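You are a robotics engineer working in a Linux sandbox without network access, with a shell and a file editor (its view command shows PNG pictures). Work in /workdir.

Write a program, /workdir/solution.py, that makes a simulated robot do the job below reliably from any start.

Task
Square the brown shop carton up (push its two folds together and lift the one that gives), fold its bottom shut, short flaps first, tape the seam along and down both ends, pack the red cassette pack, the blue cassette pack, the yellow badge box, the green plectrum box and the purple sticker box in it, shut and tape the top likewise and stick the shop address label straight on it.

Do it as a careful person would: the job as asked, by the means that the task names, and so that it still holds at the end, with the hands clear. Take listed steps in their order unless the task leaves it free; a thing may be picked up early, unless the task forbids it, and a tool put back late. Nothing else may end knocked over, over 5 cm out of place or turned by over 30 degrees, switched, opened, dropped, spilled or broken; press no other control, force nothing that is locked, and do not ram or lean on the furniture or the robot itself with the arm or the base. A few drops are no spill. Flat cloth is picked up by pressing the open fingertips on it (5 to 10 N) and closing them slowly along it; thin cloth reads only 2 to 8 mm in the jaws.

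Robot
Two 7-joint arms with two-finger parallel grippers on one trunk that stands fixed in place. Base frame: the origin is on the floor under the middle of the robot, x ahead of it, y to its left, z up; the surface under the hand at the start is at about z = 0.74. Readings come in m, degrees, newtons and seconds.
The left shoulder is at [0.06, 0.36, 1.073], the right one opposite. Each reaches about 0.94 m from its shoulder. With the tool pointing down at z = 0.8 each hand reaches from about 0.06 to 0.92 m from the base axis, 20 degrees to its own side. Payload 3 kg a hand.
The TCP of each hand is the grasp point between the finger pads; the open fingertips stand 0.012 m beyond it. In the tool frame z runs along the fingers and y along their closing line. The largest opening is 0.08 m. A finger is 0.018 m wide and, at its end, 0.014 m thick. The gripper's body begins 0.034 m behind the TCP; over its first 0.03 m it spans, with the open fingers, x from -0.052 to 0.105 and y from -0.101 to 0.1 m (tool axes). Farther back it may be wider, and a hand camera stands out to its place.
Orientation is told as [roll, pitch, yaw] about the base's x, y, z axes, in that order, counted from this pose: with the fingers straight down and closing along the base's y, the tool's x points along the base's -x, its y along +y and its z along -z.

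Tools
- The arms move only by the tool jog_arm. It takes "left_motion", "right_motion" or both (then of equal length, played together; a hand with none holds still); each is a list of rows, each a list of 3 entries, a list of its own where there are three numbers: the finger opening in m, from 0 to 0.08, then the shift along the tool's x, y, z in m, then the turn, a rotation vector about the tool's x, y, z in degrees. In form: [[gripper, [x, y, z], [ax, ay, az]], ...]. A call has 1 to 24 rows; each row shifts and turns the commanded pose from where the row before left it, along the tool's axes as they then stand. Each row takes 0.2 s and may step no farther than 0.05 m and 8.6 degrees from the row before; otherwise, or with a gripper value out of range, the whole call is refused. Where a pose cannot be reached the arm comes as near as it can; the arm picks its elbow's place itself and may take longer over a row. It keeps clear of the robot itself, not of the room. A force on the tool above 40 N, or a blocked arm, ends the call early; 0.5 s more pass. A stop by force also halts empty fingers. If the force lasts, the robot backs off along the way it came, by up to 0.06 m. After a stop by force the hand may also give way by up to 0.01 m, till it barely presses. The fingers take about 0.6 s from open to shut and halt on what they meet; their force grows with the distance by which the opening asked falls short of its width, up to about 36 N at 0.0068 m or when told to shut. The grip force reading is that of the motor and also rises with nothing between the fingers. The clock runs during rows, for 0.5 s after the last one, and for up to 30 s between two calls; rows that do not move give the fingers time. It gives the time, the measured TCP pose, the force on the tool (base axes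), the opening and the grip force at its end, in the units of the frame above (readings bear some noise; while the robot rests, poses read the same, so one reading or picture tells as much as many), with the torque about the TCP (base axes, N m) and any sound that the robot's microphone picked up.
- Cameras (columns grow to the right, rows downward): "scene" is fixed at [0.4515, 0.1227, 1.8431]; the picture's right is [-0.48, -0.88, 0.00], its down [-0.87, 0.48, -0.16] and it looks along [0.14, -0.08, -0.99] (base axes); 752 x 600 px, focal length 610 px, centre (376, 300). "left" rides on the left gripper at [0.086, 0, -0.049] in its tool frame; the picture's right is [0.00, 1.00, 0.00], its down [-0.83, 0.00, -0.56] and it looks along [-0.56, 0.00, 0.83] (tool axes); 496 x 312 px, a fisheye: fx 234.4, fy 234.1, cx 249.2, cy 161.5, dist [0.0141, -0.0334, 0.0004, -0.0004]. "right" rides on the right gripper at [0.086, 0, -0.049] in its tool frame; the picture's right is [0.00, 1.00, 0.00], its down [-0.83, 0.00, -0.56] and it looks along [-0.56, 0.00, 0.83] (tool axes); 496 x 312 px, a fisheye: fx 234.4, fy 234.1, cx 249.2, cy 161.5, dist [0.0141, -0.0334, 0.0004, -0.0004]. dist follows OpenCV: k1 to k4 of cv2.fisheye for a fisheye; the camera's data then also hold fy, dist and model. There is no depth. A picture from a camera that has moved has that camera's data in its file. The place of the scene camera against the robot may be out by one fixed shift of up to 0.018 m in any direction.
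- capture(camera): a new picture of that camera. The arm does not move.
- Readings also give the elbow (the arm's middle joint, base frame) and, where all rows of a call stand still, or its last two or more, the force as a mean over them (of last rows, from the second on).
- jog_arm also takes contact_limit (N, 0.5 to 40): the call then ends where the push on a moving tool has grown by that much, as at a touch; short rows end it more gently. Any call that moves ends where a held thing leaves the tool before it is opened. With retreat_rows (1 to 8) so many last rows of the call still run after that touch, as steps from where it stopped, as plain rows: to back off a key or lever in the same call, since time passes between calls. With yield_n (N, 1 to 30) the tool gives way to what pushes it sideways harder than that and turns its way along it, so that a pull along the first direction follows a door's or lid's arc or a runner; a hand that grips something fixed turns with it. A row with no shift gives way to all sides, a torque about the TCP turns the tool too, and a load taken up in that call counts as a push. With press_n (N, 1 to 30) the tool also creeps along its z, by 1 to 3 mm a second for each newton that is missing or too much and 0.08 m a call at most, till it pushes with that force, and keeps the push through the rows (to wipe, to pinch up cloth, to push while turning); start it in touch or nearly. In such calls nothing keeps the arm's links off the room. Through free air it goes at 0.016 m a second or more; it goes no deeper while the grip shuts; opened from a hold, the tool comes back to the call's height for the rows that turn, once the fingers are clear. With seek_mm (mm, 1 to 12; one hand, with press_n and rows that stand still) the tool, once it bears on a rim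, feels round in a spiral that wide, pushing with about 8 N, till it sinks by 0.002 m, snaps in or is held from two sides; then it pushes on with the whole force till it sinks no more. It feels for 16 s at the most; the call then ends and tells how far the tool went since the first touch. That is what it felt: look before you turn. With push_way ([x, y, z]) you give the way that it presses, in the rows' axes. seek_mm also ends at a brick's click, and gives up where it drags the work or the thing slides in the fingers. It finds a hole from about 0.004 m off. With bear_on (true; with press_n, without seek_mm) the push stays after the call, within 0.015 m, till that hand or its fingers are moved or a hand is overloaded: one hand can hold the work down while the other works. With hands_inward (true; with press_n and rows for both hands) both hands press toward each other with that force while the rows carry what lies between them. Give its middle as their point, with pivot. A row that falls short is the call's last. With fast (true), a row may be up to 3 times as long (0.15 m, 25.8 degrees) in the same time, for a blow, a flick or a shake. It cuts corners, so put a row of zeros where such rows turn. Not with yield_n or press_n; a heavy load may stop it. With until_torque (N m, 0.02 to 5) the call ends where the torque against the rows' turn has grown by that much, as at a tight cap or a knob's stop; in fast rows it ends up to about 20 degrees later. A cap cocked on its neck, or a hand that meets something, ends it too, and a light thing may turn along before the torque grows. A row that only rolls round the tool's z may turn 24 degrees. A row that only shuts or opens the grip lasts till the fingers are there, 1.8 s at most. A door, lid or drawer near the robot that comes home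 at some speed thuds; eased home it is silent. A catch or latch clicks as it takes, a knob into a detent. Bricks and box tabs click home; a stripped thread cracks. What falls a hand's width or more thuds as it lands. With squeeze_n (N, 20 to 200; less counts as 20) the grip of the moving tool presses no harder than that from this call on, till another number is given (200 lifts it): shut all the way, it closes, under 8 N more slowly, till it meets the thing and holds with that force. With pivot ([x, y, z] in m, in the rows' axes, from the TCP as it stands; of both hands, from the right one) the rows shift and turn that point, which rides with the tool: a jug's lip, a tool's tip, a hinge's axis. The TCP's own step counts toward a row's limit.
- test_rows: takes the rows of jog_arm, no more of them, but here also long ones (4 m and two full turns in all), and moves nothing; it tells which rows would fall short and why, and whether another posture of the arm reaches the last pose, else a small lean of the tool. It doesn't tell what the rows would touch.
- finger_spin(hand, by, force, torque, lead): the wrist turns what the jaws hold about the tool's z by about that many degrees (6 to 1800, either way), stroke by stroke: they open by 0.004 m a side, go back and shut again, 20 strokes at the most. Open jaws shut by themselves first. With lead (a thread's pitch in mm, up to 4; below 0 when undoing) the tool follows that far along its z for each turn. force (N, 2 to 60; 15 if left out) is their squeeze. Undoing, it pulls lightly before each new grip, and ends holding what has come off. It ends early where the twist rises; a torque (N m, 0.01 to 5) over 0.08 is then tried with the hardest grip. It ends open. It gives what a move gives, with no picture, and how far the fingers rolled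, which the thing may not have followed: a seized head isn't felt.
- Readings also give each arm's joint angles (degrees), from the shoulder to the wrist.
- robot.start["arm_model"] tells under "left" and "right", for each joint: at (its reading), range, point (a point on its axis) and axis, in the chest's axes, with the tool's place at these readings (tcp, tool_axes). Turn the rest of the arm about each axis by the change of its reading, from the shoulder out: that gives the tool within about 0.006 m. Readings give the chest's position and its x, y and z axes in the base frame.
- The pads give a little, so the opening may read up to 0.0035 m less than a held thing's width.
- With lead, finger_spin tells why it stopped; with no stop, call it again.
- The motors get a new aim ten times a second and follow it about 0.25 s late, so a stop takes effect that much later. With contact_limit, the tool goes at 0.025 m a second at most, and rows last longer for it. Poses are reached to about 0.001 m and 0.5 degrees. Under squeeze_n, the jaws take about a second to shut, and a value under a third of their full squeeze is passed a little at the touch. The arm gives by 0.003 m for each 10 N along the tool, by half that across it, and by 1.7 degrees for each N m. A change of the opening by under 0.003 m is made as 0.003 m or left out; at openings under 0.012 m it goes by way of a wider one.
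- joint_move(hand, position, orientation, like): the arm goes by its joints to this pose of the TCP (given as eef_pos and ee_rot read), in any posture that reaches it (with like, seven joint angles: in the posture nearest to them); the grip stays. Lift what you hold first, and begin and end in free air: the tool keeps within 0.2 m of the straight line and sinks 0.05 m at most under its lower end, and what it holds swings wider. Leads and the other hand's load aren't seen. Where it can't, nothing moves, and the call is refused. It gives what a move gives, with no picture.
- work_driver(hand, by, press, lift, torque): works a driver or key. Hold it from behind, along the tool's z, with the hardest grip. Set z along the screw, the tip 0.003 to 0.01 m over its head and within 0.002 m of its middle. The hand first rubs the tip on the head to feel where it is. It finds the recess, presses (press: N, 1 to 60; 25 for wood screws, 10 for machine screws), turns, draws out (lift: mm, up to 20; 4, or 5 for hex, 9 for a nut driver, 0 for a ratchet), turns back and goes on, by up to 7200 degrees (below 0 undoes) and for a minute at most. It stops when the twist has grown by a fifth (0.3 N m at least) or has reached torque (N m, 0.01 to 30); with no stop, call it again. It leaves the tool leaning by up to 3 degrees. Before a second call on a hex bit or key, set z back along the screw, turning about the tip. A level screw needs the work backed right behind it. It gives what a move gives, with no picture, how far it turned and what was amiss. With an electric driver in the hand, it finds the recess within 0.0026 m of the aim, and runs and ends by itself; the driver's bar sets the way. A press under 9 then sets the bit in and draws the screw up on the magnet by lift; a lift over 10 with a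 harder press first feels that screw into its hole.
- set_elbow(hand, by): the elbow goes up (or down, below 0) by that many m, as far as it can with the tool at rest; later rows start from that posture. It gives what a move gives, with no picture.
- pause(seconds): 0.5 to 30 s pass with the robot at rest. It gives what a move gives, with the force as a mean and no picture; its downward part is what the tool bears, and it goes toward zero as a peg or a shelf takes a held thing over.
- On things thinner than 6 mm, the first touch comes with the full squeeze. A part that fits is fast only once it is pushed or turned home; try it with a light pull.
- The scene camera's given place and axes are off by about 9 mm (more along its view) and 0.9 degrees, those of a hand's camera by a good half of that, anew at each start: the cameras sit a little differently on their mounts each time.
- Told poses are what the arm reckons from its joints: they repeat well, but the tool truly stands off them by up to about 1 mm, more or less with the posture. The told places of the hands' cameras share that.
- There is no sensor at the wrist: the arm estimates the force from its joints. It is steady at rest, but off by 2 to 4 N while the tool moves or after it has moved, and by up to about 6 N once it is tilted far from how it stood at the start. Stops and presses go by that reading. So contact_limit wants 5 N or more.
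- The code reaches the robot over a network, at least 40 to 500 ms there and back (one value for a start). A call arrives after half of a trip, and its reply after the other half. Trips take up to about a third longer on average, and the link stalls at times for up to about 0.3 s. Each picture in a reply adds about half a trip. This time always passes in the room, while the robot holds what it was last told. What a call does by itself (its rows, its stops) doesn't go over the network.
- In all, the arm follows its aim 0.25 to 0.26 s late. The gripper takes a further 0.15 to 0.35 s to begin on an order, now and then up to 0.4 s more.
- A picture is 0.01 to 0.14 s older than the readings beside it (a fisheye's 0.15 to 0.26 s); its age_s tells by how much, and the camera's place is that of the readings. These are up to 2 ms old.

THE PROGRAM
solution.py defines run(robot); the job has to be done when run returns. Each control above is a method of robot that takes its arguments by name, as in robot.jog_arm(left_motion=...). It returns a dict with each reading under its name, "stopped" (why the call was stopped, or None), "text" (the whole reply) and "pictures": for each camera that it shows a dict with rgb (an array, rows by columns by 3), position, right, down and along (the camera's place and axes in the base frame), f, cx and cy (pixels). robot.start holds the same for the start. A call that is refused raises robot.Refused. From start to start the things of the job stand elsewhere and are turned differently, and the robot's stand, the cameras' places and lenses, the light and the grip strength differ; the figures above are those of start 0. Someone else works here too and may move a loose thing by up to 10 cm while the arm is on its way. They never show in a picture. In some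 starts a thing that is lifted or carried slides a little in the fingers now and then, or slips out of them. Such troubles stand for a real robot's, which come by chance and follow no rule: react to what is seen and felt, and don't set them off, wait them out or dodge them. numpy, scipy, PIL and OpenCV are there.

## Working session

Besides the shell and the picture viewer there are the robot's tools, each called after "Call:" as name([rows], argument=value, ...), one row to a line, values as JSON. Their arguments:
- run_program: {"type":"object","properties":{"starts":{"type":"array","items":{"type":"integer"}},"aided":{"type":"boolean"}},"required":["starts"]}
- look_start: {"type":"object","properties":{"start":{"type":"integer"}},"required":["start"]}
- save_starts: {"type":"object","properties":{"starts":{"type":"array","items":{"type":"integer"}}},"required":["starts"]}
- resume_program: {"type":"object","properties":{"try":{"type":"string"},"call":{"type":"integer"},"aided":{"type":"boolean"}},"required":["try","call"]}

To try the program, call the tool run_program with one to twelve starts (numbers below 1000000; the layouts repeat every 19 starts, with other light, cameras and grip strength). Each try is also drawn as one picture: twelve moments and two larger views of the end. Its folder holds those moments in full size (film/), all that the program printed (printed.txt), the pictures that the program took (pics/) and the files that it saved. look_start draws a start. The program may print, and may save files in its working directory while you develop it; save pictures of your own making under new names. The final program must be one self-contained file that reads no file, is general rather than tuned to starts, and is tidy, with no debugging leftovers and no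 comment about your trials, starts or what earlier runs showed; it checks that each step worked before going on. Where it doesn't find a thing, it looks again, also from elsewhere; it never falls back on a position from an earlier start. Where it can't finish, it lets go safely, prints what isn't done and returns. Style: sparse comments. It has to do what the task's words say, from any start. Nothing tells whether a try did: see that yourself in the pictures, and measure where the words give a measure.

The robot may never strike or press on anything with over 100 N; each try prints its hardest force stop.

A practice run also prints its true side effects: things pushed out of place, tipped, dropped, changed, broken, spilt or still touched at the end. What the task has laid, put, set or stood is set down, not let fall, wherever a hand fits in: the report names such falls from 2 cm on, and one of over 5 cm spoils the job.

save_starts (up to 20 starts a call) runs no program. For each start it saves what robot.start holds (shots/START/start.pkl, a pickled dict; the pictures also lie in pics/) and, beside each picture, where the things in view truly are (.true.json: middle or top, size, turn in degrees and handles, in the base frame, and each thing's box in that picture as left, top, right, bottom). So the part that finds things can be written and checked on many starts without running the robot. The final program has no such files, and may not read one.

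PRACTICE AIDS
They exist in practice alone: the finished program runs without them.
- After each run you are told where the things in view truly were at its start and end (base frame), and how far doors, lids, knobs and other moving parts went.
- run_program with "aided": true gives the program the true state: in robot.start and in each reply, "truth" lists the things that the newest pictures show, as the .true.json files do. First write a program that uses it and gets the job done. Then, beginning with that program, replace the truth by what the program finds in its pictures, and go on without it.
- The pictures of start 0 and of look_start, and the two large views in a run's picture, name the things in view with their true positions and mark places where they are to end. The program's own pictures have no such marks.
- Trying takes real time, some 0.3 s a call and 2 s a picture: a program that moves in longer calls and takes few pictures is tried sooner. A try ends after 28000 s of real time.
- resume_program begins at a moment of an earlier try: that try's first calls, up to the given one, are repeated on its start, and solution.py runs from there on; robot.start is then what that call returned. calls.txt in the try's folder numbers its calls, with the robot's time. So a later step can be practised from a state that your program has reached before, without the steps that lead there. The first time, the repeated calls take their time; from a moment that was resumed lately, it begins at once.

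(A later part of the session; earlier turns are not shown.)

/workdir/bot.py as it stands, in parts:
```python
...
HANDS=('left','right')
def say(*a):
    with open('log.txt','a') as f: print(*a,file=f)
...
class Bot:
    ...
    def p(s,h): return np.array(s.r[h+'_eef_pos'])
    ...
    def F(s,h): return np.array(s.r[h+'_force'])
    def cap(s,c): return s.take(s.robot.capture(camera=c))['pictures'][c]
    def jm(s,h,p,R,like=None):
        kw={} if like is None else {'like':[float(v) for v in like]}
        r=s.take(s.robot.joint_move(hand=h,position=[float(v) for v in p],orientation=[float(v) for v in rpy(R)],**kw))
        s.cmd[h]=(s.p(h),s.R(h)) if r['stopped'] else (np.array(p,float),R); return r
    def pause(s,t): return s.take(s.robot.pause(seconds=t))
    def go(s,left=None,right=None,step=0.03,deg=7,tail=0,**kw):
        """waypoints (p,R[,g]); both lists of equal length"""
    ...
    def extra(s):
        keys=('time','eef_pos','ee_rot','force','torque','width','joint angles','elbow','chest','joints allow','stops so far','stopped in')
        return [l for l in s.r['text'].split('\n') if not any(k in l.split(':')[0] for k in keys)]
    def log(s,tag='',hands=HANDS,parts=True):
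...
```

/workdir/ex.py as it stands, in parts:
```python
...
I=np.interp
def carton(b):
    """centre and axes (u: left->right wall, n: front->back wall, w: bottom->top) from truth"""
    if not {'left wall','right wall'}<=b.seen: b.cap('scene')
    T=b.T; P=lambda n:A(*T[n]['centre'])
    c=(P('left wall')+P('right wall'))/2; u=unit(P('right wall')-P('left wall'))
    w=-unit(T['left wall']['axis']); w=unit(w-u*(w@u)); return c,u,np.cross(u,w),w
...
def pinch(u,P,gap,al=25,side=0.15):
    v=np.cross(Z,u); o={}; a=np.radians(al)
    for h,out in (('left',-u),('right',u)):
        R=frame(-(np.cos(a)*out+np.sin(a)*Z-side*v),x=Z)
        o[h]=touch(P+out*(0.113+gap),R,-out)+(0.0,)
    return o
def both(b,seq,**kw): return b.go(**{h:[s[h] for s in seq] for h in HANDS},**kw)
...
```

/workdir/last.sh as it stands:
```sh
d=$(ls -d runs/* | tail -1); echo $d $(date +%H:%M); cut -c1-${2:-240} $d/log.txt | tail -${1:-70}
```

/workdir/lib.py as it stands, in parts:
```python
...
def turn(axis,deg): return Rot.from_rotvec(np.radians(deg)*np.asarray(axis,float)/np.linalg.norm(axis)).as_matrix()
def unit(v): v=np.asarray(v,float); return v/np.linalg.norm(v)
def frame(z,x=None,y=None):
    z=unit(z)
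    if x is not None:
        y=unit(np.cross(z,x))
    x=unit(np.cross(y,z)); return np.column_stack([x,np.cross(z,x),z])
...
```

```bash
cd /workdir; cat > solution.py <<'E'
import sys; sys.path.insert(0,'/workdir')
from ex import *
def run(robot):
    b=Bot(robot); b.cap('scene')
    c,u,n,v=carton(b)
    c[2]=0.823; u[2]=0; u=unit(u); v=np.cross(Z,u)
    P=c-0.0*v
    H=pinch(u,P+0.2*Z,0.06)
    for h in HANDS: b.jm(h,*H[h][:2])
    both(b,[H,pinch(u,P,0.03)])
    for k in range(7):
        gap=-0.003
        both(b,[pinch(u,P,0.01)]); both(b,[pinch(u,P,gap)],step=0.003,tail=2); f=b.F('left')
        o=[]
        for dz in (0.005,0.015,0.04):
            both(b,[pinch(u,P+dz*Z,gap)],step=0.012,deg=4)
            b.cap('left'); o.append(b.T['left wall']['centre'][2])
        say(k,f,b.F('left'),o,b.r['time'],b.T['left wall']['now'],b.extra())
        both(b,[pinch(u,P,gap),pinch(u,P,0.01)],step=0.012)
        if k==4:
            for _ in range(4): b.pause(30)
E
```

```text
(no output)
```

Call:
resume_program(try="015_start17", call=42, aided=true)

```text
start 17: the program ran to its end; ended at 273 s after 71 calls; force stops 6, the hardest at 64 N; side effects: none; picture: runs/054_start17/film.png
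truly, at the start (base frame, m): brown shop carton middle [0.472, 0.066, 0.742], turned -92.0 degrees; red cassette pack middle [0.381, 0.33, 0.775], turned -93.0 degrees; brown shop carton inside top [0.43, 0.068, 0.823], turned -92.0 degrees; blue cassette pack middle [0.549, 0.438, 0.775], turned 129.0 degrees; yellow badge box middle [0.57, 0.323, 0.757], turned 136.0 degrees; green plectrum box middle [0.79, -0.01, 0.753], turned 125.0 degrees; purple sticker box middle [0.768, -0.171, 0.755], turned -30.0 degrees; shop address label middle [0.677, 0.302, 0.815], turned -74.0 degrees; brown shop carton back top flap middle [0.555, -0.097, 0.751], turned to 0.0 degrees (shut 90.0, open 0.0); brown shop carton back wall middle [0.466, -0.094, 0.751], turned to 178.0 degrees (shut 90.0, open 0.0); brown shop carton right top flap middle [0.55, -0.127, 0.745], turned to -0.0 degrees (shut 90.0, open 0.0); brown shop carton right wall middle [0.465, -0.124, 0.745], turned to 2.0 degrees (shut 90.0, open 0.0); brown shop carton front top flap middle [0.561, 0.063, 0.742], turned to 0.0 degrees (shut 90.0, open 0.0); brown shop carton left top flap middle [0.558, 0.093, 0.748], turned to 0.0 degrees (shut 90.0, open 0.0); brown shop carton left wall middle [0.473, 0.096, 0.748], turned to 2.0 degrees (shut 90.0, open 0.0); brown shop carton back bottom flap middle [0.377, -0.09, 0.751], turned to 0.0 degrees (shut 90.0, open 0.0)
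truly, at the end (base frame, m): brown shop carton middle [0.464, -0.074, 0.742], turned -91.0 degrees; red cassette pack middle [0.381, 0.33, 0.775], turned -93.0 degrees; green plectrum box middle [0.79, -0.01, 0.753], turned 125.0 degrees; purple sticker box middle [0.768, -0.171, 0.755], turned -30.0 degrees; shop address label middle [0.677, 0.302, 0.815], turned -74.0 degrees; brown shop carton right wall middle [0.462, -0.187, 0.824], turned to 88.5 degrees (shut 90.0, open 0.0); brown shop carton left wall middle [0.467, 0.036, 0.824], turned to 88.5 degrees (shut 90.0, open 0.0); brown shop carton left top flap middle [0.552, 0.034, 0.824], turned to 0.0 degrees (shut 90.0, open 0.0); brown shop carton right top flap middle [0.547, -0.189, 0.823], turned to 0.0 degrees (shut 90.0, open 0.0); brown shop carton right bottom flap middle [0.377, -0.185, 0.823], turned to 0.0 degrees (shut 90.0, open 0.0); brown shop carton left bottom flap middle [0.382, 0.038, 0.824], turned to 0.0 degrees (shut 90.0, open 0.0); brown shop carton back wall middle [0.464, -0.078, 0.905], turned to 91.5 degrees (shut 90.0, open 0.0); brown shop carton front top flap middle [0.553, -0.076, 0.742], turned to 0.1 degrees (shut 90.0, open 0.0); brown shop carton back top flap middle [0.553, -0.08, 0.905], turned to 0.0 degrees (shut 90.0, open 0.0); brown shop carton front bottom flap middle [0.376, -0.072, 0.742], turned to 0.1 degrees (shut 90.0, open 0.0); brown shop carton back bottom flap middle [0.376, -0.076, 0.905], turned to 0.0 degrees (shut 90.0, open 0.0)
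truly, parts that move: brown shop carton back top flap turns from 90 (shut) to 0 (open) degrees: 0 at the start, 0 to 0 on the way, 0 at the end; brown shop carton back wall turns from 90 (shut) to 0 (open) degrees: 178 at the start, 45 to 178 on the way, 91.5 at the end; brown shop carton right top flap turns from 90 (shut) to 0 (open) degrees: -0 at the start, -0 to -0 on the way, 0 at the end; brown shop carton right wall turns from 90 (shut) to 0 (open) degrees: 2 at the start, 2 to 135 on the way, 88.5 at the end; brown shop carton front top flap turns from 90 (shut) to 0 (open) degrees: 0 at the start, 0 to 0.1 on the way, 0.1 at the end; brown shop carton left top flap turns from 90 (shut) to 0 (open) degrees: 0 at the start, 0 to 0 on the way, 0 at the end; brown shop carton left wall turns from 90 (shut) to 0 (open) degrees: 2 at the start, 2 to 135 on the way, 88.5 at the end; brown shop carton back bottom flap turns from 90 (shut) to 0 (open) degrees: 0 at the start, 0 to 0 on the way, 0 at the end
```

```bash
cd /workdir; ./last.sh 50 200
```

```text
runs/054_start17 00:38
0 [-1.5  7.1  4.2] [-3.3  5.9  2.3] [0.828, 0.838, 0.863] 101.2 90.8 []
1 [-2.7  6.9  4.9] [-3.5  6.9  2.1] [0.828, 0.838, 0.863] 109.0 90.2 []
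2 [-2.3  5.9  2.5] [-2.5  7.1  2.3] [0.829, 0.838, 0.864] 117.0 89.8 []
3 [-3.7  5.6  2.9] [-2.3  6.9  2.5] [0.829, 0.838, 0.864] 124.8 89.7 []
4 [-4.4  6.3  2.9] [-3.4  7.2  2. ] [0.828, 0.838, 0.864] 132.6 89.6 []
5 [-3.7  5.4  4.5] [-3.5  5.9  3.1] [0.828, 0.837, 0.863] 262.7 89.0 []
6 [-3.2  6.5  3.5] [-3.1  6.   2. ] [0.828, 0.838, 0.863] 270.6 88.6 []
```

```bash
cd /workdir
cat > solution.py <<'E'
import sys; sys.path.insert(0,'/workdir')
from ex import *
def run(robot):
    b=Bot(robot)
    b.go(left=(A(0.48,0.3,1.0),rot(0,10,0)),right=(A(0.5,-0.2,1.0),rot(0,20,0)),step=0.045);b.cap('right')
    t=b.T['inside']; a=np.radians(t['yaw']); u=A(np.cos(a),np.sin(a),0); v=np.cross(Z,u); c=A(*t['top'])+0.042*v; c[2]=0.74
    L0=c-0.11*u
    def poses(th,d,dz=0):
        t=np.radians(th); sh=0.16*(1-np.cos(np.radians(min(th,84))))
        L=L0+sh*u
        RL=turn(v,-I(th,[45,80],[0,32]))@frame(-Z,x=-u); RR=turn(v,-I(th,[20,80],[0,48]))@frame(-Z,x=u)
        tl=np.radians(I(th,[45,80],[0,32]))
        pl=L+(d-0.003*np.sin(t))*u+(I(th,[5,24,45,70],[0.0012,0.003,0.003,0.003])+0.018*np.sin(tl))*Z-RL@A(-0.009,0,0.012)
        K=L+u*(0.22+0.16*np.cos(t)-d)+Z*(0.003+0.16*np.sin(t)+0.003*np.sin(t)+dz)
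        pr=K-RR@A(-0.009,0,I(th,[2,45,80],[0.005,0.003,0.002]))
        return (pl,RL),(pr,RR)
    l,r=poses(2,-0.01)
    b.go(left=(l[0]+0.1*Z,l[1],0.03),right=(r[0]+0.1*Z,r[1],0.03),step=0.045,deg=8)
    b.go(left=l,right=r)
    l,r=poses(2,0.011); b.go(left=l,right=r,step=0.004,tail=1); b.log('squeeze')
    for seq in [[(5,0.011),(10,0.007),(16,0.005),(24,0.003)],[(35,0.003),(45,0.002),(55,0.002)],[(60,0.002),(65,0.001),(70,0.001),(75,0.001),(80,0.001),(84,0.001)]]:
        P=[poses(*s) for s in seq]
        b.go(left=[p[0] for p in P],right=[p[1] for p in P],step=0.008,deg=4); b.log(f'th{seq[-1][0]}')
    b.go(right=poses(86,0,-0.002)[1],left=(b.cmd['left'][0]-0.03*u,None),step=0.008)
    b.go(left=(b.cmd['left'][0]-0.1*u+0.12*Z,None))
    b.go(right=[poses(x,0,-0.002)[1] for x in np.arange(90,136,5)],step=0.01); b.log('top',['right'])
    b.go(right=[poses(x,0,-0.002)[1] for x in np.arange(130,89,-5)],step=0.01)
    b.go(right=(b.cmd['right'][0]+0.05*u+0.05*Z,None),step=0.01); b.cap('scene'); b.cap('left'); b.log('off',['right'])
    c,u,n,v=carton(b); c[2]=0.823; u[2]=0; u=unit(u); v=np.cross(Z,u)
    P=c-0.025*v
    H=pinch(u,P+0.2*Z,0.06)
    for h,q in zip(HANDS,([-10,-12,22,152,95,60,46],[10,-12,-22,152,70,60,46])): b.jm(h,*H[h][:2],like=q)
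    both(b,[H,pinch(u,P,0.03)]); both(b,[pinch(u,P,-0.003)],step=0.003,tail=2); b.log('sq',parts=False)
    def held(a,dz,gap=-0.003):
        M=turn(u,-a); t=np.radians(a); C=c.copy(); C[2]=0.74+0.128*np.sin(t)+0.083*np.cos(t)+dz
        return {h:(C+M@(p-c),M@R,g) for h,(p,R,g) in pinch(u,P,gap).items()}
    for a,dz in [(0,0.03),(0,0.08),(0,0.13),(0,0.18),(30,0.1),(60,0.05),(90,0.02),(60,0.05),(30,0.1),(0,0.15),(0,0.01)]:
        both(b,[held(a,dz)],step=0.012,deg=4); b.cap('left'); b.log(f'a{a} {dz}',parts=False); say('  ',b.T['left wall']['centre'],b.T['left wall']['axis'],b.T['left wall']['now'])
E
```

```text
(no output)
```

Call:
run_program(starts=[17,36,55], aided=true)

```text
start 17: the program ran to its end; ended at 71 s after 41 calls; force stops 0; side effects: shop carton right is still touched; shop carton left is still touched; picture: runs/055_start17/film.png
truly, at the start (base frame, m): brown shop carton middle [0.472, 0.066, 0.742], turned -92.0 degrees; red cassette pack middle [0.381, 0.33, 0.775], turned -93.0 degrees; brown shop carton inside top [0.43, 0.068, 0.823], turned -92.0 degrees; blue cassette pack middle [0.549, 0.438, 0.775], turned 129.0 degrees; yellow badge box middle [0.57, 0.323, 0.757], turned 136.0 degrees; green plectrum box middle [0.79, -0.01, 0.753], turned 125.0 degrees; purple sticker box middle [0.768, -0.171, 0.755], turned -30.0 degrees; shop address label middle [0.677, 0.302, 0.815], turned -74.0 degrees; brown shop carton back top flap middle [0.555, -0.097, 0.751], turned to 0.0 degrees (shut 90.0, open 0.0); brown shop carton back wall middle [0.466, -0.094, 0.751], turned to 178.0 degrees (shut 90.0, open 0.0); brown shop carton right top flap middle [0.55, -0.127, 0.745], turned to -0.0 degrees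 (shut 90.0, open 0.0); brown shop carton right wall middle [0.465, -0.124, 0.745], turned to 2.0 degrees (shut 90.0, open 0.0); brown shop carton front top flap middle [0.561, 0.063, 0.742], turned to 0.0 degrees (shut 90.0, open 0.0); brown shop carton left top flap middle [0.558, 0.093, 0.748], turned to 0.0 degrees (shut 90.0, open 0.0); brown shop carton left wall middle [0.473, 0.096, 0.748], turned to 2.0 degrees (shut 90.0, open 0.0); brown shop carton back bottom flap middle [0.377, -0.09, 0.751], turned to 0.0 degrees (shut 90.0, open 0.0)
truly, at the end (base frame, m): brown shop carton middle [0.468, -0.066, 0.751], turned -89.0 degrees; blue cassette pack middle [0.549, 0.438, 0.775], turned 129.0 degrees; yellow badge box middle [0.57, 0.323, 0.757], turned 136.0 degrees; green plectrum box middle [0.79, -0.01, 0.753], turned 125.0 degrees; purple sticker box middle [0.768, -0.171, 0.755], turned -30.0 degrees; shop address label middle [0.677, 0.302, 0.815], turned -74.0 degrees; brown shop carton left wall middle [0.467, 0.015, 0.818], turned to 62.9 degrees (shut 90.0, open 0.0); brown shop carton right wall middle [0.471, -0.208, 0.835], turned to 62.9 degrees (shut 90.0, open 0.0); brown shop carton right bottom flap middle [0.386, -0.21, 0.834], turned to -0.0 degrees (shut 90.0, open 0.0); brown shop carton left bottom flap middle [0.382, 0.013, 0.818], turned to 0.0 degrees (shut 90.0, open 0.0); brown shop carton left top flap middle [0.552, 0.016, 0.818], turned to 0.0 degrees (shut 90.0, open 0.0); brown shop carton right top flap middle [0.556, -0.206, 0.834], turned to -0.0 degrees (shut 90.0, open 0.0); brown shop carton back wall middle [0.47, -0.127, 0.902], turned to 117.1 degrees (shut 90.0, open 0.0); brown shop carton back bottom flap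 middle [0.381, -0.129, 0.902], turned to 0.2 degrees (shut 90.0, open 0.0); brown shop carton front bottom flap middle [0.38, -0.068, 0.751], turned to 0.2 degrees (shut 90.0, open 0.0); brown shop carton front top flap middle [0.557, -0.065, 0.751], turned to 0.5 degrees (shut 90.0, open 0.0)
truly, parts that move: brown shop carton back top flap turns from 90 (shut) to 0 (open) degrees: 0 at the start, 0 to 0.1 on the way, 0.1 at the end; brown shop carton back wall turns from 90 (shut) to 0 (open) degrees: 178 at the start, 45 to 178 on the way, 117.1 at the end; brown shop carton right top flap turns from 90 (shut) to 0 (open) degrees: -0 at the start, -0 to -0 on the way, -0 at the end; brown shop carton right wall turns from 90 (shut) to 0 (open) degrees: 2 at the start, 2 to 135 on the way, 62.9 at the end; brown shop carton front top flap turns from 90 (shut) to 0 (open) degrees: 0 at the start, 0 to 0.5 on the way, 0.5 at the end; brown shop carton left top flap turns from 90 (shut) to 0 (open) degrees: 0 at the start, 0 to 0 on the way, 0 at the end; brown shop carton left wall turns from 90 (shut) to 0 (open) degrees: 2 at the start, 2 to 135 on the way, 62.9 at the end; brown shop carton back bottom flap turns from 90 (shut) to 0 (open) degrees: 0 at the start, 0 to 0.2 on the way, 0.2 at the end

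start 36: the program ran to its end; ended at 70 s after 41 calls; force stops 0; side effects: shop carton right is still touched; shop carton left is still touched; picture: runs/055_start36/film.png
truly, at the start (base frame, m): brown shop carton middle [0.472, 0.066, 0.742], turned -92.0 degrees; red cassette pack middle [0.381, 0.33, 0.775], turned -93.0 degrees; brown shop carton inside top [0.43, 0.068, 0.823], turned -92.0 degrees; blue cassette pack middle [0.549, 0.437, 0.775], turned 129.0 degrees; yellow badge box middle [0.57, 0.323, 0.757], turned 136.0 degrees; green plectrum box middle [0.79, -0.01, 0.753], turned 125.0 degrees; purple sticker box middle [0.768, -0.171, 0.755], turned -30.0 degrees; shop address label middle [0.677, 0.302, 0.815], turned -74.0 degrees; brown shop carton back top flap middle [0.555, -0.097, 0.751], turned to 0.0 degrees (shut 90.0, open 0.0); brown shop carton right top flap middle [0.55, -0.127, 0.745], turned to -0.0 degrees (shut 90.0, open 0.0); carton leaflet middle [0.965, -0.149, 0.873], turned -94.0 degrees; brown shop carton back wall middle [0.466, -0.094, 0.751], turned to 178.0 degrees (shut 90.0, open 0.0); brown shop carton right wall middle [0.465, -0.124, 0.745], turned to 2.0 degrees (shut 90.0, open 0.0); brown shop carton front top flap middle [0.561, 0.063, 0.742], turned to 0.0 degrees (shut 90.0, open 0.0); brown shop carton left top flap middle [0.558, 0.093, 0.748], turned to 0.0 degrees (shut 90.0, open 0.0); label feeder middle [0.702, 0.309, 0.777], turned -74.0 degrees
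truly, at the end (base frame, m): brown shop carton middle [0.465, -0.068, 0.752], turned -89.0 degrees; red cassette pack middle [0.381, 0.33, 0.775], turned -93.0 degrees; blue cassette pack middle [0.549, 0.437, 0.775], turned 129.0 degrees; yellow badge box middle [0.57, 0.323, 0.757], turned 136.0 degrees; green plectrum box middle [0.79, -0.01, 0.753], turned 125.0 degrees; purple sticker box middle [0.768, -0.171, 0.755], turned -30.0 degrees; shop address label middle [0.677, 0.302, 0.815], turned -74.0 degrees; brown shop carton left wall middle [0.463, 0.012, 0.818], turned to 61.4 degrees (shut 90.0, open 0.0); brown shop carton right wall middle [0.469, -0.211, 0.838], turned to 61.4 degrees (shut 90.0, open 0.0); brown shop carton right bottom flap middle [0.384, -0.212, 0.837], turned to 0.0 degrees (shut 90.0, open 0.0); brown shop carton left bottom flap middle [0.378, 0.01, 0.818], turned to 0.0 degrees (shut 90.0, open 0.0); brown shop carton left top flap middle [0.548, 0.014, 0.818], turned to 0.0 degrees (shut 90.0, open 0.0); brown shop carton right top flap middle [0.553, -0.208, 0.837], turned to -0.0 degrees (shut 90.0, open 0.0); brown shop carton back wall middle [0.467, -0.13, 0.903], turned to 118.6 degrees (shut 90.0, open 0.0); brown shop carton back bottom flap middle [0.378, -0.133, 0.903], turned to 0.1 degrees (shut 90.0, open 0.0); brown shop carton front bottom flap middle [0.376, -0.07, 0.752], turned to 0.2 degrees (shut 90.0, open 0.0)
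truly, parts that move: brown shop carton back top flap turns from 90 (shut) to 0 (open) degrees: 0 at the start, 0 to 0.1 on the way, 0.1 at the end; brown shop carton right top flap turns from 90 (shut) to 0 (open) degrees: -0 at the start, -0 to -0 on the way, -0 at the end; brown shop carton back wall turns from 90 (shut) to 0 (open) degrees: 178 at the start, 45 to 178 on the way, 118.6 at the end; brown shop carton right wall turns from 90 (shut) to 0 (open) degrees: 2 at the start, 2 to 135 on the way, 61.4 at the end; brown shop carton front top flap turns from 90 (shut) to 0 (open) degrees: 0 at the start, 0 to 0 on the way, 0 at the end; brown shop carton left top flap turns from 90 (shut) to 0 (open) degrees: 0 at the start, 0 to 0 on the way, 0 at the end; brown shop carton right bottom flap turns from 90 (shut) to 0 (open) degrees: -0 at the start, -0 to -0 on the way, 0 at the end; brown shop carton back bottom flap turns from 90 (shut) to 0 (open) degrees: 0 at the start, 0 to 0.1 on the way, 0.1 at the end

start 55: the program crashed; ended at 7 s after 4 calls; force stops 1, the hardest at 40 N; side effects: none; picture: runs/055_start55/film.png
truly, at the start (base frame, m): brown shop carton middle [0.472, 0.066, 0.742], turned -92.0 degrees; red cassette pack middle [0.381, 0.33, 0.775], turned -93.0 degrees; brown shop carton inside top [0.43, 0.068, 0.823], turned -92.0 degrees; blue cassette pack middle [0.549, 0.438, 0.775], turned 129.0 degrees; yellow badge box middle [0.57, 0.323, 0.757], turned 136.0 degrees; green plectrum box middle [0.79, -0.01, 0.753], turned 125.0 degrees; purple sticker box middle [0.768, -0.171, 0.755], turned -30.0 degrees; shop address label middle [0.677, 0.302, 0.815], turned -74.0 degrees; brown shop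 carton back top flap middle [0.555, -0.097, 0.751], turned to 0.0 degrees (shut 90.0, open 0.0); label feeder middle [0.702, 0.31, 0.777], turned -74.0 degrees; brown shop carton right top flap middle [0.55, -0.127, 0.745], turned to -0.0 degrees (shut 90.0, open 0.0); brown shop carton front top flap middle [0.561, 0.063, 0.742], turned to 0.0 degrees (shut 90.0, open 0.0); brown shop carton left top flap middle [0.558, 0.093, 0.748], turned to 0.0 degrees (shut 90.0, open 0.0); brown shop carton back wall middle [0.466, -0.094, 0.751], turned to 178.0 degrees (shut 90.0, open 0.0); brown shop carton right wall middle [0.465, -0.124, 0.745], turned to 2.0 degrees (shut 90.0, open 0.0); brown shop carton left wall middle [0.473, 0.096, 0.748], turned to 2.0 degrees (shut 90.0, open 0.0)
truly, at the end (base frame, m): brown shop carton middle [0.472, 0.066, 0.742], turned -92.0 degrees; red cassette pack middle [0.381, 0.33, 0.775], turned -93.0 degrees; brown shop carton inside top [0.43, 0.068, 0.823], turned -92.0 degrees; blue cassette pack middle [0.549, 0.438, 0.775], turned 129.0 degrees; yellow badge box middle [0.57, 0.323, 0.757], turned 136.0 degrees; green plectrum box middle [0.79, -0.01, 0.753], turned 125.0 degrees; purple sticker box middle [0.768, -0.171, 0.755], turned -30.0 degrees; shop address label middle [0.677, 0.302, 0.815], turned -74.0 degrees; brown shop carton right wall middle [0.465, -0.124, 0.745], turned to 2.0 degrees (shut 90.0, open 0.0); brown shop carton left wall middle [0.473, 0.096, 0.748], turned to 2.0 degrees (shut 90.0, open 0.0); brown shop carton back wall middle [0.466, -0.094, 0.751], turned to 178.0 degrees (shut 90.0, open 0.0); brown shop carton right bottom flap middle [0.38, -0.121, 0.745], turned to -0.0 degrees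 (shut 90.0, open 0.0); brown shop carton left bottom flap middle [0.388, 0.099, 0.748], turned to 0.0 degrees (shut 90.0, open 0.0); brown shop carton right top flap middle [0.55, -0.127, 0.745], turned to -0.0 degrees (shut 90.0, open 0.0); brown shop carton left top flap middle [0.558, 0.093, 0.748], turned to 0.0 degrees (shut 90.0, open 0.0); brown shop carton back bottom flap middle [0.377, -0.09, 0.751], turned to 0.0 degrees (shut 90.0, open 0.0)
truly, parts that move: brown shop carton back top flap turns from 90 (shut) to 0 (open) degrees: 0 at the start, 0 to 0 on the way, 0 at the end; brown shop carton right top flap turns from 90 (shut) to 0 (open) degrees: -0 at the start, -0 to -0 on the way, -0 at the end; brown shop carton front top flap turns from 90 (shut) to 0 (open) degrees: 0 at the start, 0 to 0 on the way, 0 at the end; brown shop carton left top flap turns from 90 (shut) to 0 (open) degrees: 0 at the start, 0 to 0 on the way, 0 at the end; brown shop carton back wall turns from 90 (shut) to 0 (open) degrees: 178 at the start, 178 to 178 on the way, 178 at the end; brown shop carton right wall turns from 90 (shut) to 0 (open) degrees: 2 at the start, 2 to 2 on the way, 2 at the end; brown shop carton left wall turns from 90 (shut) to 0 (open) degrees: 2 at the start, 2 to 2 on the way, 2 at the end; brown shop carton right bottom flap turns from 90 (shut) to 0 (open) degrees: -0 at the start, -0 to -0 on the way, -0 at the end
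Traceback (most recent call last):
  File "solution.py", line 19, in run
    b.go(left=l,right=r)
    ~~~~^^^^^^^^^^^^^^^^
  File "/workdir/bot.py", line 58, in go
    if 'contact_limit' not in kw and s.strict: s.log('abort'); raise Abort()
                                                               ^^^^^^^^^^^^^
bot.Abort
```

```bash
cd /workdir; for d in $(ls -d runs/* | tail -3); do echo $d; cut -c1-150 $d/log.txt | awk '/^   /{printf "%s\n",$0;next}{printf "\n%s",substr($0,1,95)}' | grep -v '^$'; done
```

```text
runs/055_start17
9.6 squeeze |L 476,185,753 F0,27,4 w30 |R 462,-212,754 F-3,-29,4 w30 | BT0 BW178 LB0 LT0 LW2 RB
12.0 th24 |L 476,173,754 F-2,6,-1 w30 |R 462,-212,813 F-1,-6,1 w30 | BT0 BW155 LB0 LT0 LW25 RB-
14.6 th55 |L 474,120,756 F-1,2,-0 w30 |R 462,-210,884 F-2,-4,0 w30 | BT0 BW123 LB0 LT0 LW57 RB-
17.6 th84 |L 471,51,758 F-1,6,-1 w30 |R 464,-208,916 F-1,-5,6 w30 | BT0 BW95 LB0 LT0 LW85 RB-0 
25.8 top |R 468,-79,867 F-2,-1,8 w30 | BT0 BW45 LB0 LT0 LW135 RB-0 RT-0 RW135 in[0.425, -0.073,
32.2 off |R 461,-242,962 F0,1,-2 w30 | BB0 BT0 BW106 LT0 LW74 RB-0 RT-0 RW74 in[0.424, -0.078, 
45.6 sq |L 454,29,819 F-3,7,2 w0 |R 445,-230,820 F0,-7,3 w0
46.8 a0 0.03 |L 454,29,849 F-3,7,2 w0 |R 445,-229,849 F0,-8,0 w0   [0.469, 0.011, 0.851] [-1.0, 0.04, 0.01] 74.3
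48.6 a0 0.08 |L 454,28,898 F-3,7,2 w0 |R 445,-229,899 F0,-8,0 w0   [0.469, 0.011, 0.901] [-1.0, 0.04, 0.02] 74.4
50.3 a0 0.13 |L 454,28,949 F-4,7,3 w0 |R 445,-230,949 F1,-7,0 w0   [0.469, 0.011, 0.951] [-1.0, 0.04, 0.03] 74.4
52.1 a0 0.18 |L 455,28,1000 F-3,8,2 w0 |R 445,-229,1000 F1,-8,1 w0   [0.47, 0.011, 1.001] [-1.0, 0.04, 0.04] 74.4
54.6 a30 0.1 |L 455,28,981 F-2,7,3 w0 |R 446,-229,981 F0,-7,2 w0   [0.468, 0.011, 0.973] [-0.83, 0.03, 0.56] 74.2
56.9 a60 0.05 |L 460,28,954 F-4,5,2 w0 |R 450,-229,954 F0,-5,1 w0   [0.467, 0.011, 0.94] [-0.41, 0.02, 0.91] 74.2
60.8 a90 0.02 |L 466,28,903 F-4,5,1 w0 |R 457,-229,904 F0,-4,0 w0   [0.465, 0.011, 0.887] [0.09, 0.0, 1.0] 72.7
63.1 a60 0.05 |L 460,28,954 F-4,6,1 w0 |R 450,-229,955 F0,-5,-1 w0   [0.466, 0.011, 0.94] [-0.38, 0.01, 0.93] 72.7
65.5 a30 0.1 |L 455,28,981 F-3,5,2 w0 |R 445,-229,981 F1,-4,-0 w0   [0.466, 0.011, 0.971] [-0.77, 0.03, 0.64] 72.5
67.8 a0 0.15 |L 454,28,969 F-4,4,3 w0 |R 445,-228,970 F0,-6,-0 w0   [0.468, 0.011, 0.964] [-0.97, 0.03, 0.24] 70.5
70.9 a0 0.01 |L 454,26,830 F-4,1,4 w0 |R 445,-227,830 F0,-1,1 w0   [0.467, 0.015, 0.818] [-1.0, -0.02, 0.0] 62.9
runs/055_start36
10.3 squeeze |L 476,185,754 F-1,30,4 w30 |R 462,-211,754 F-2,-29,5 w30 | BT0 BW178 LB0 LT0 LW2 
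12.7 th24 |L 475,172,755 F-0,9,-3 w30 |R 462,-212,813 F-2,-7,0 w30 | BB0 BW155 LB0 LT0 LW25 RB-
15.3 th55 |L 473,120,756 F0,5,-2 w30 |R 462,-209,884 F0,-2,2 w30 | BB0 BW123 LB0 LT0 LW57 RB-0 
18.3 th84 |L 472,51,758 F0,7,-5 w30 |R 463,-207,916 F-0,-5,8 w30 | BB0 BW95 LB0 LT0 LW85 RB-0 R
27.0 top |R 467,-78,867 F-2,-5,12 w30 | BB0 BW45 LB0 LT0 LW135 RB0 RT-0 RW135 in[0.425, -0.073,
33.4 off |R 461,-241,961 F-0,1,-0 w30 | BB0 BT0 BW106 LT0 LW74 RB0 RT-0 RW74 in[0.423, -0.078, 
46.4 sq |L 455,28,819 F-1,10,-1 w0 |R 444,-230,820 F-0,-9,1 w0
47.6 a0 0.03 |L 455,28,848 F-2,6,-4 w0 |R 445,-230,849 F-1,-5,-1 w0   [0.469, 0.01, 0.851] [-1.0, 0.04, 0.01] 74.1
49.3 a0 0.08 |L 455,28,899 F-2,6,-2 w0 |R 445,-230,899 F-1,-6,-1 w0   [0.469, 0.011, 0.901] [-1.0, 0.04, 0.02] 74.1
51.0 a0 0.13 |L 455,28,949 F-1,7,-3 w0 |R 445,-230,949 F-2,-5,-0 w0   [0.469, 0.01, 0.951] [-1.0, 0.04, 0.03] 74.1
52.7 a0 0.18 |L 455,28,999 F-2,5,-2 w0 |R 444,-230,999 F-1,-5,-1 w0   [0.47, 0.01, 1.001] [-1.0, 0.04, 0.03] 74.1
55.0 a30 0.1 |L 456,27,981 F-2,4,-1 w0 |R 445,-230,981 F-2,-6,1 w0   [0.469, 0.01, 0.974] [-0.83, 0.03, 0.55] 73.8
57.2 a60 0.05 |L 460,27,954 F-2,5,-0 w0 |R 451,-230,954 F-3,-5,2 w0   [0.467, 0.01, 0.941] [-0.42, 0.02, 0.91] 73.8
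59.7 a90 0.02 |L 467,27,909 F-3,6,-3 w0 |R 457,-230,903 F-2,-6,1 w0 left hand out of reach, app   [0.466, 0.01, 0.893] [0.08, -0.03, 1.0] 71.1
61.9 a60 0.05 |L 457,27,958 F-0,3,-3 w0 |R 450,-229,954 F-3,-5,-2 w0   [0.463, 0.011, 0.944] [-0.41, -0.01, 0.91] 71.1
64.2 a30 0.1 |L 451,28,985 F0,5,-3 w0 |R 445,-229,981 F-2,-5,-1 w0   [0.463, 0.011, 0.975] [-0.79, 0.0, 0.61] 71.1
   off left 0.0063 []
66.5 a0 0.15 |L 450,27,975 F-0,4,-0 w0 |R 444,-230,969 F-1,-3,2 w0   [0.465, 0.01, 0.971] [-0.98, 0.02, 0.19] 70.8
69.8 a0 0.01 |L 454,23,830 F-1,4,4 w0 |R 444,-228,830 F-1,-3,1 w0   [0.463, 0.012, 0.818] [-1.0, -0.02, 0.0] 61.4
runs/055_start55
   STOP stopped in row 4 (left hand): the force on the tool passed its limit at 40 N (the readings are from after the 
7.2 abort |L 476,197,752 F2,0,-2 w29 |R 460,-223,754 F1,0,0 w30 | BB0 BW178 LB0 LT0 LW2 RB-0 RT
```

```bash
cd /workdir; ls; wc -l *.py; cat last.sh
```

```text
__pycache__
bot.py
ex.py
kin.py
last.sh
lay.py
lib.py
mont.py
orth.py
pics
runs
shots
solution.py
start0
t1.py
v
   76 bot.py
   46 ex.py
   42 kin.py
   25 lay.py
   49 lib.py
   14 mont.py
    7 orth.py
   38 solution.py
   14 t1.py
  311 total
d=$(ls -d runs/* | tail -1); echo $d $(date +%H:%M); cut -c1-${2:-240} $d/log.txt | tail -${1:-70}
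```

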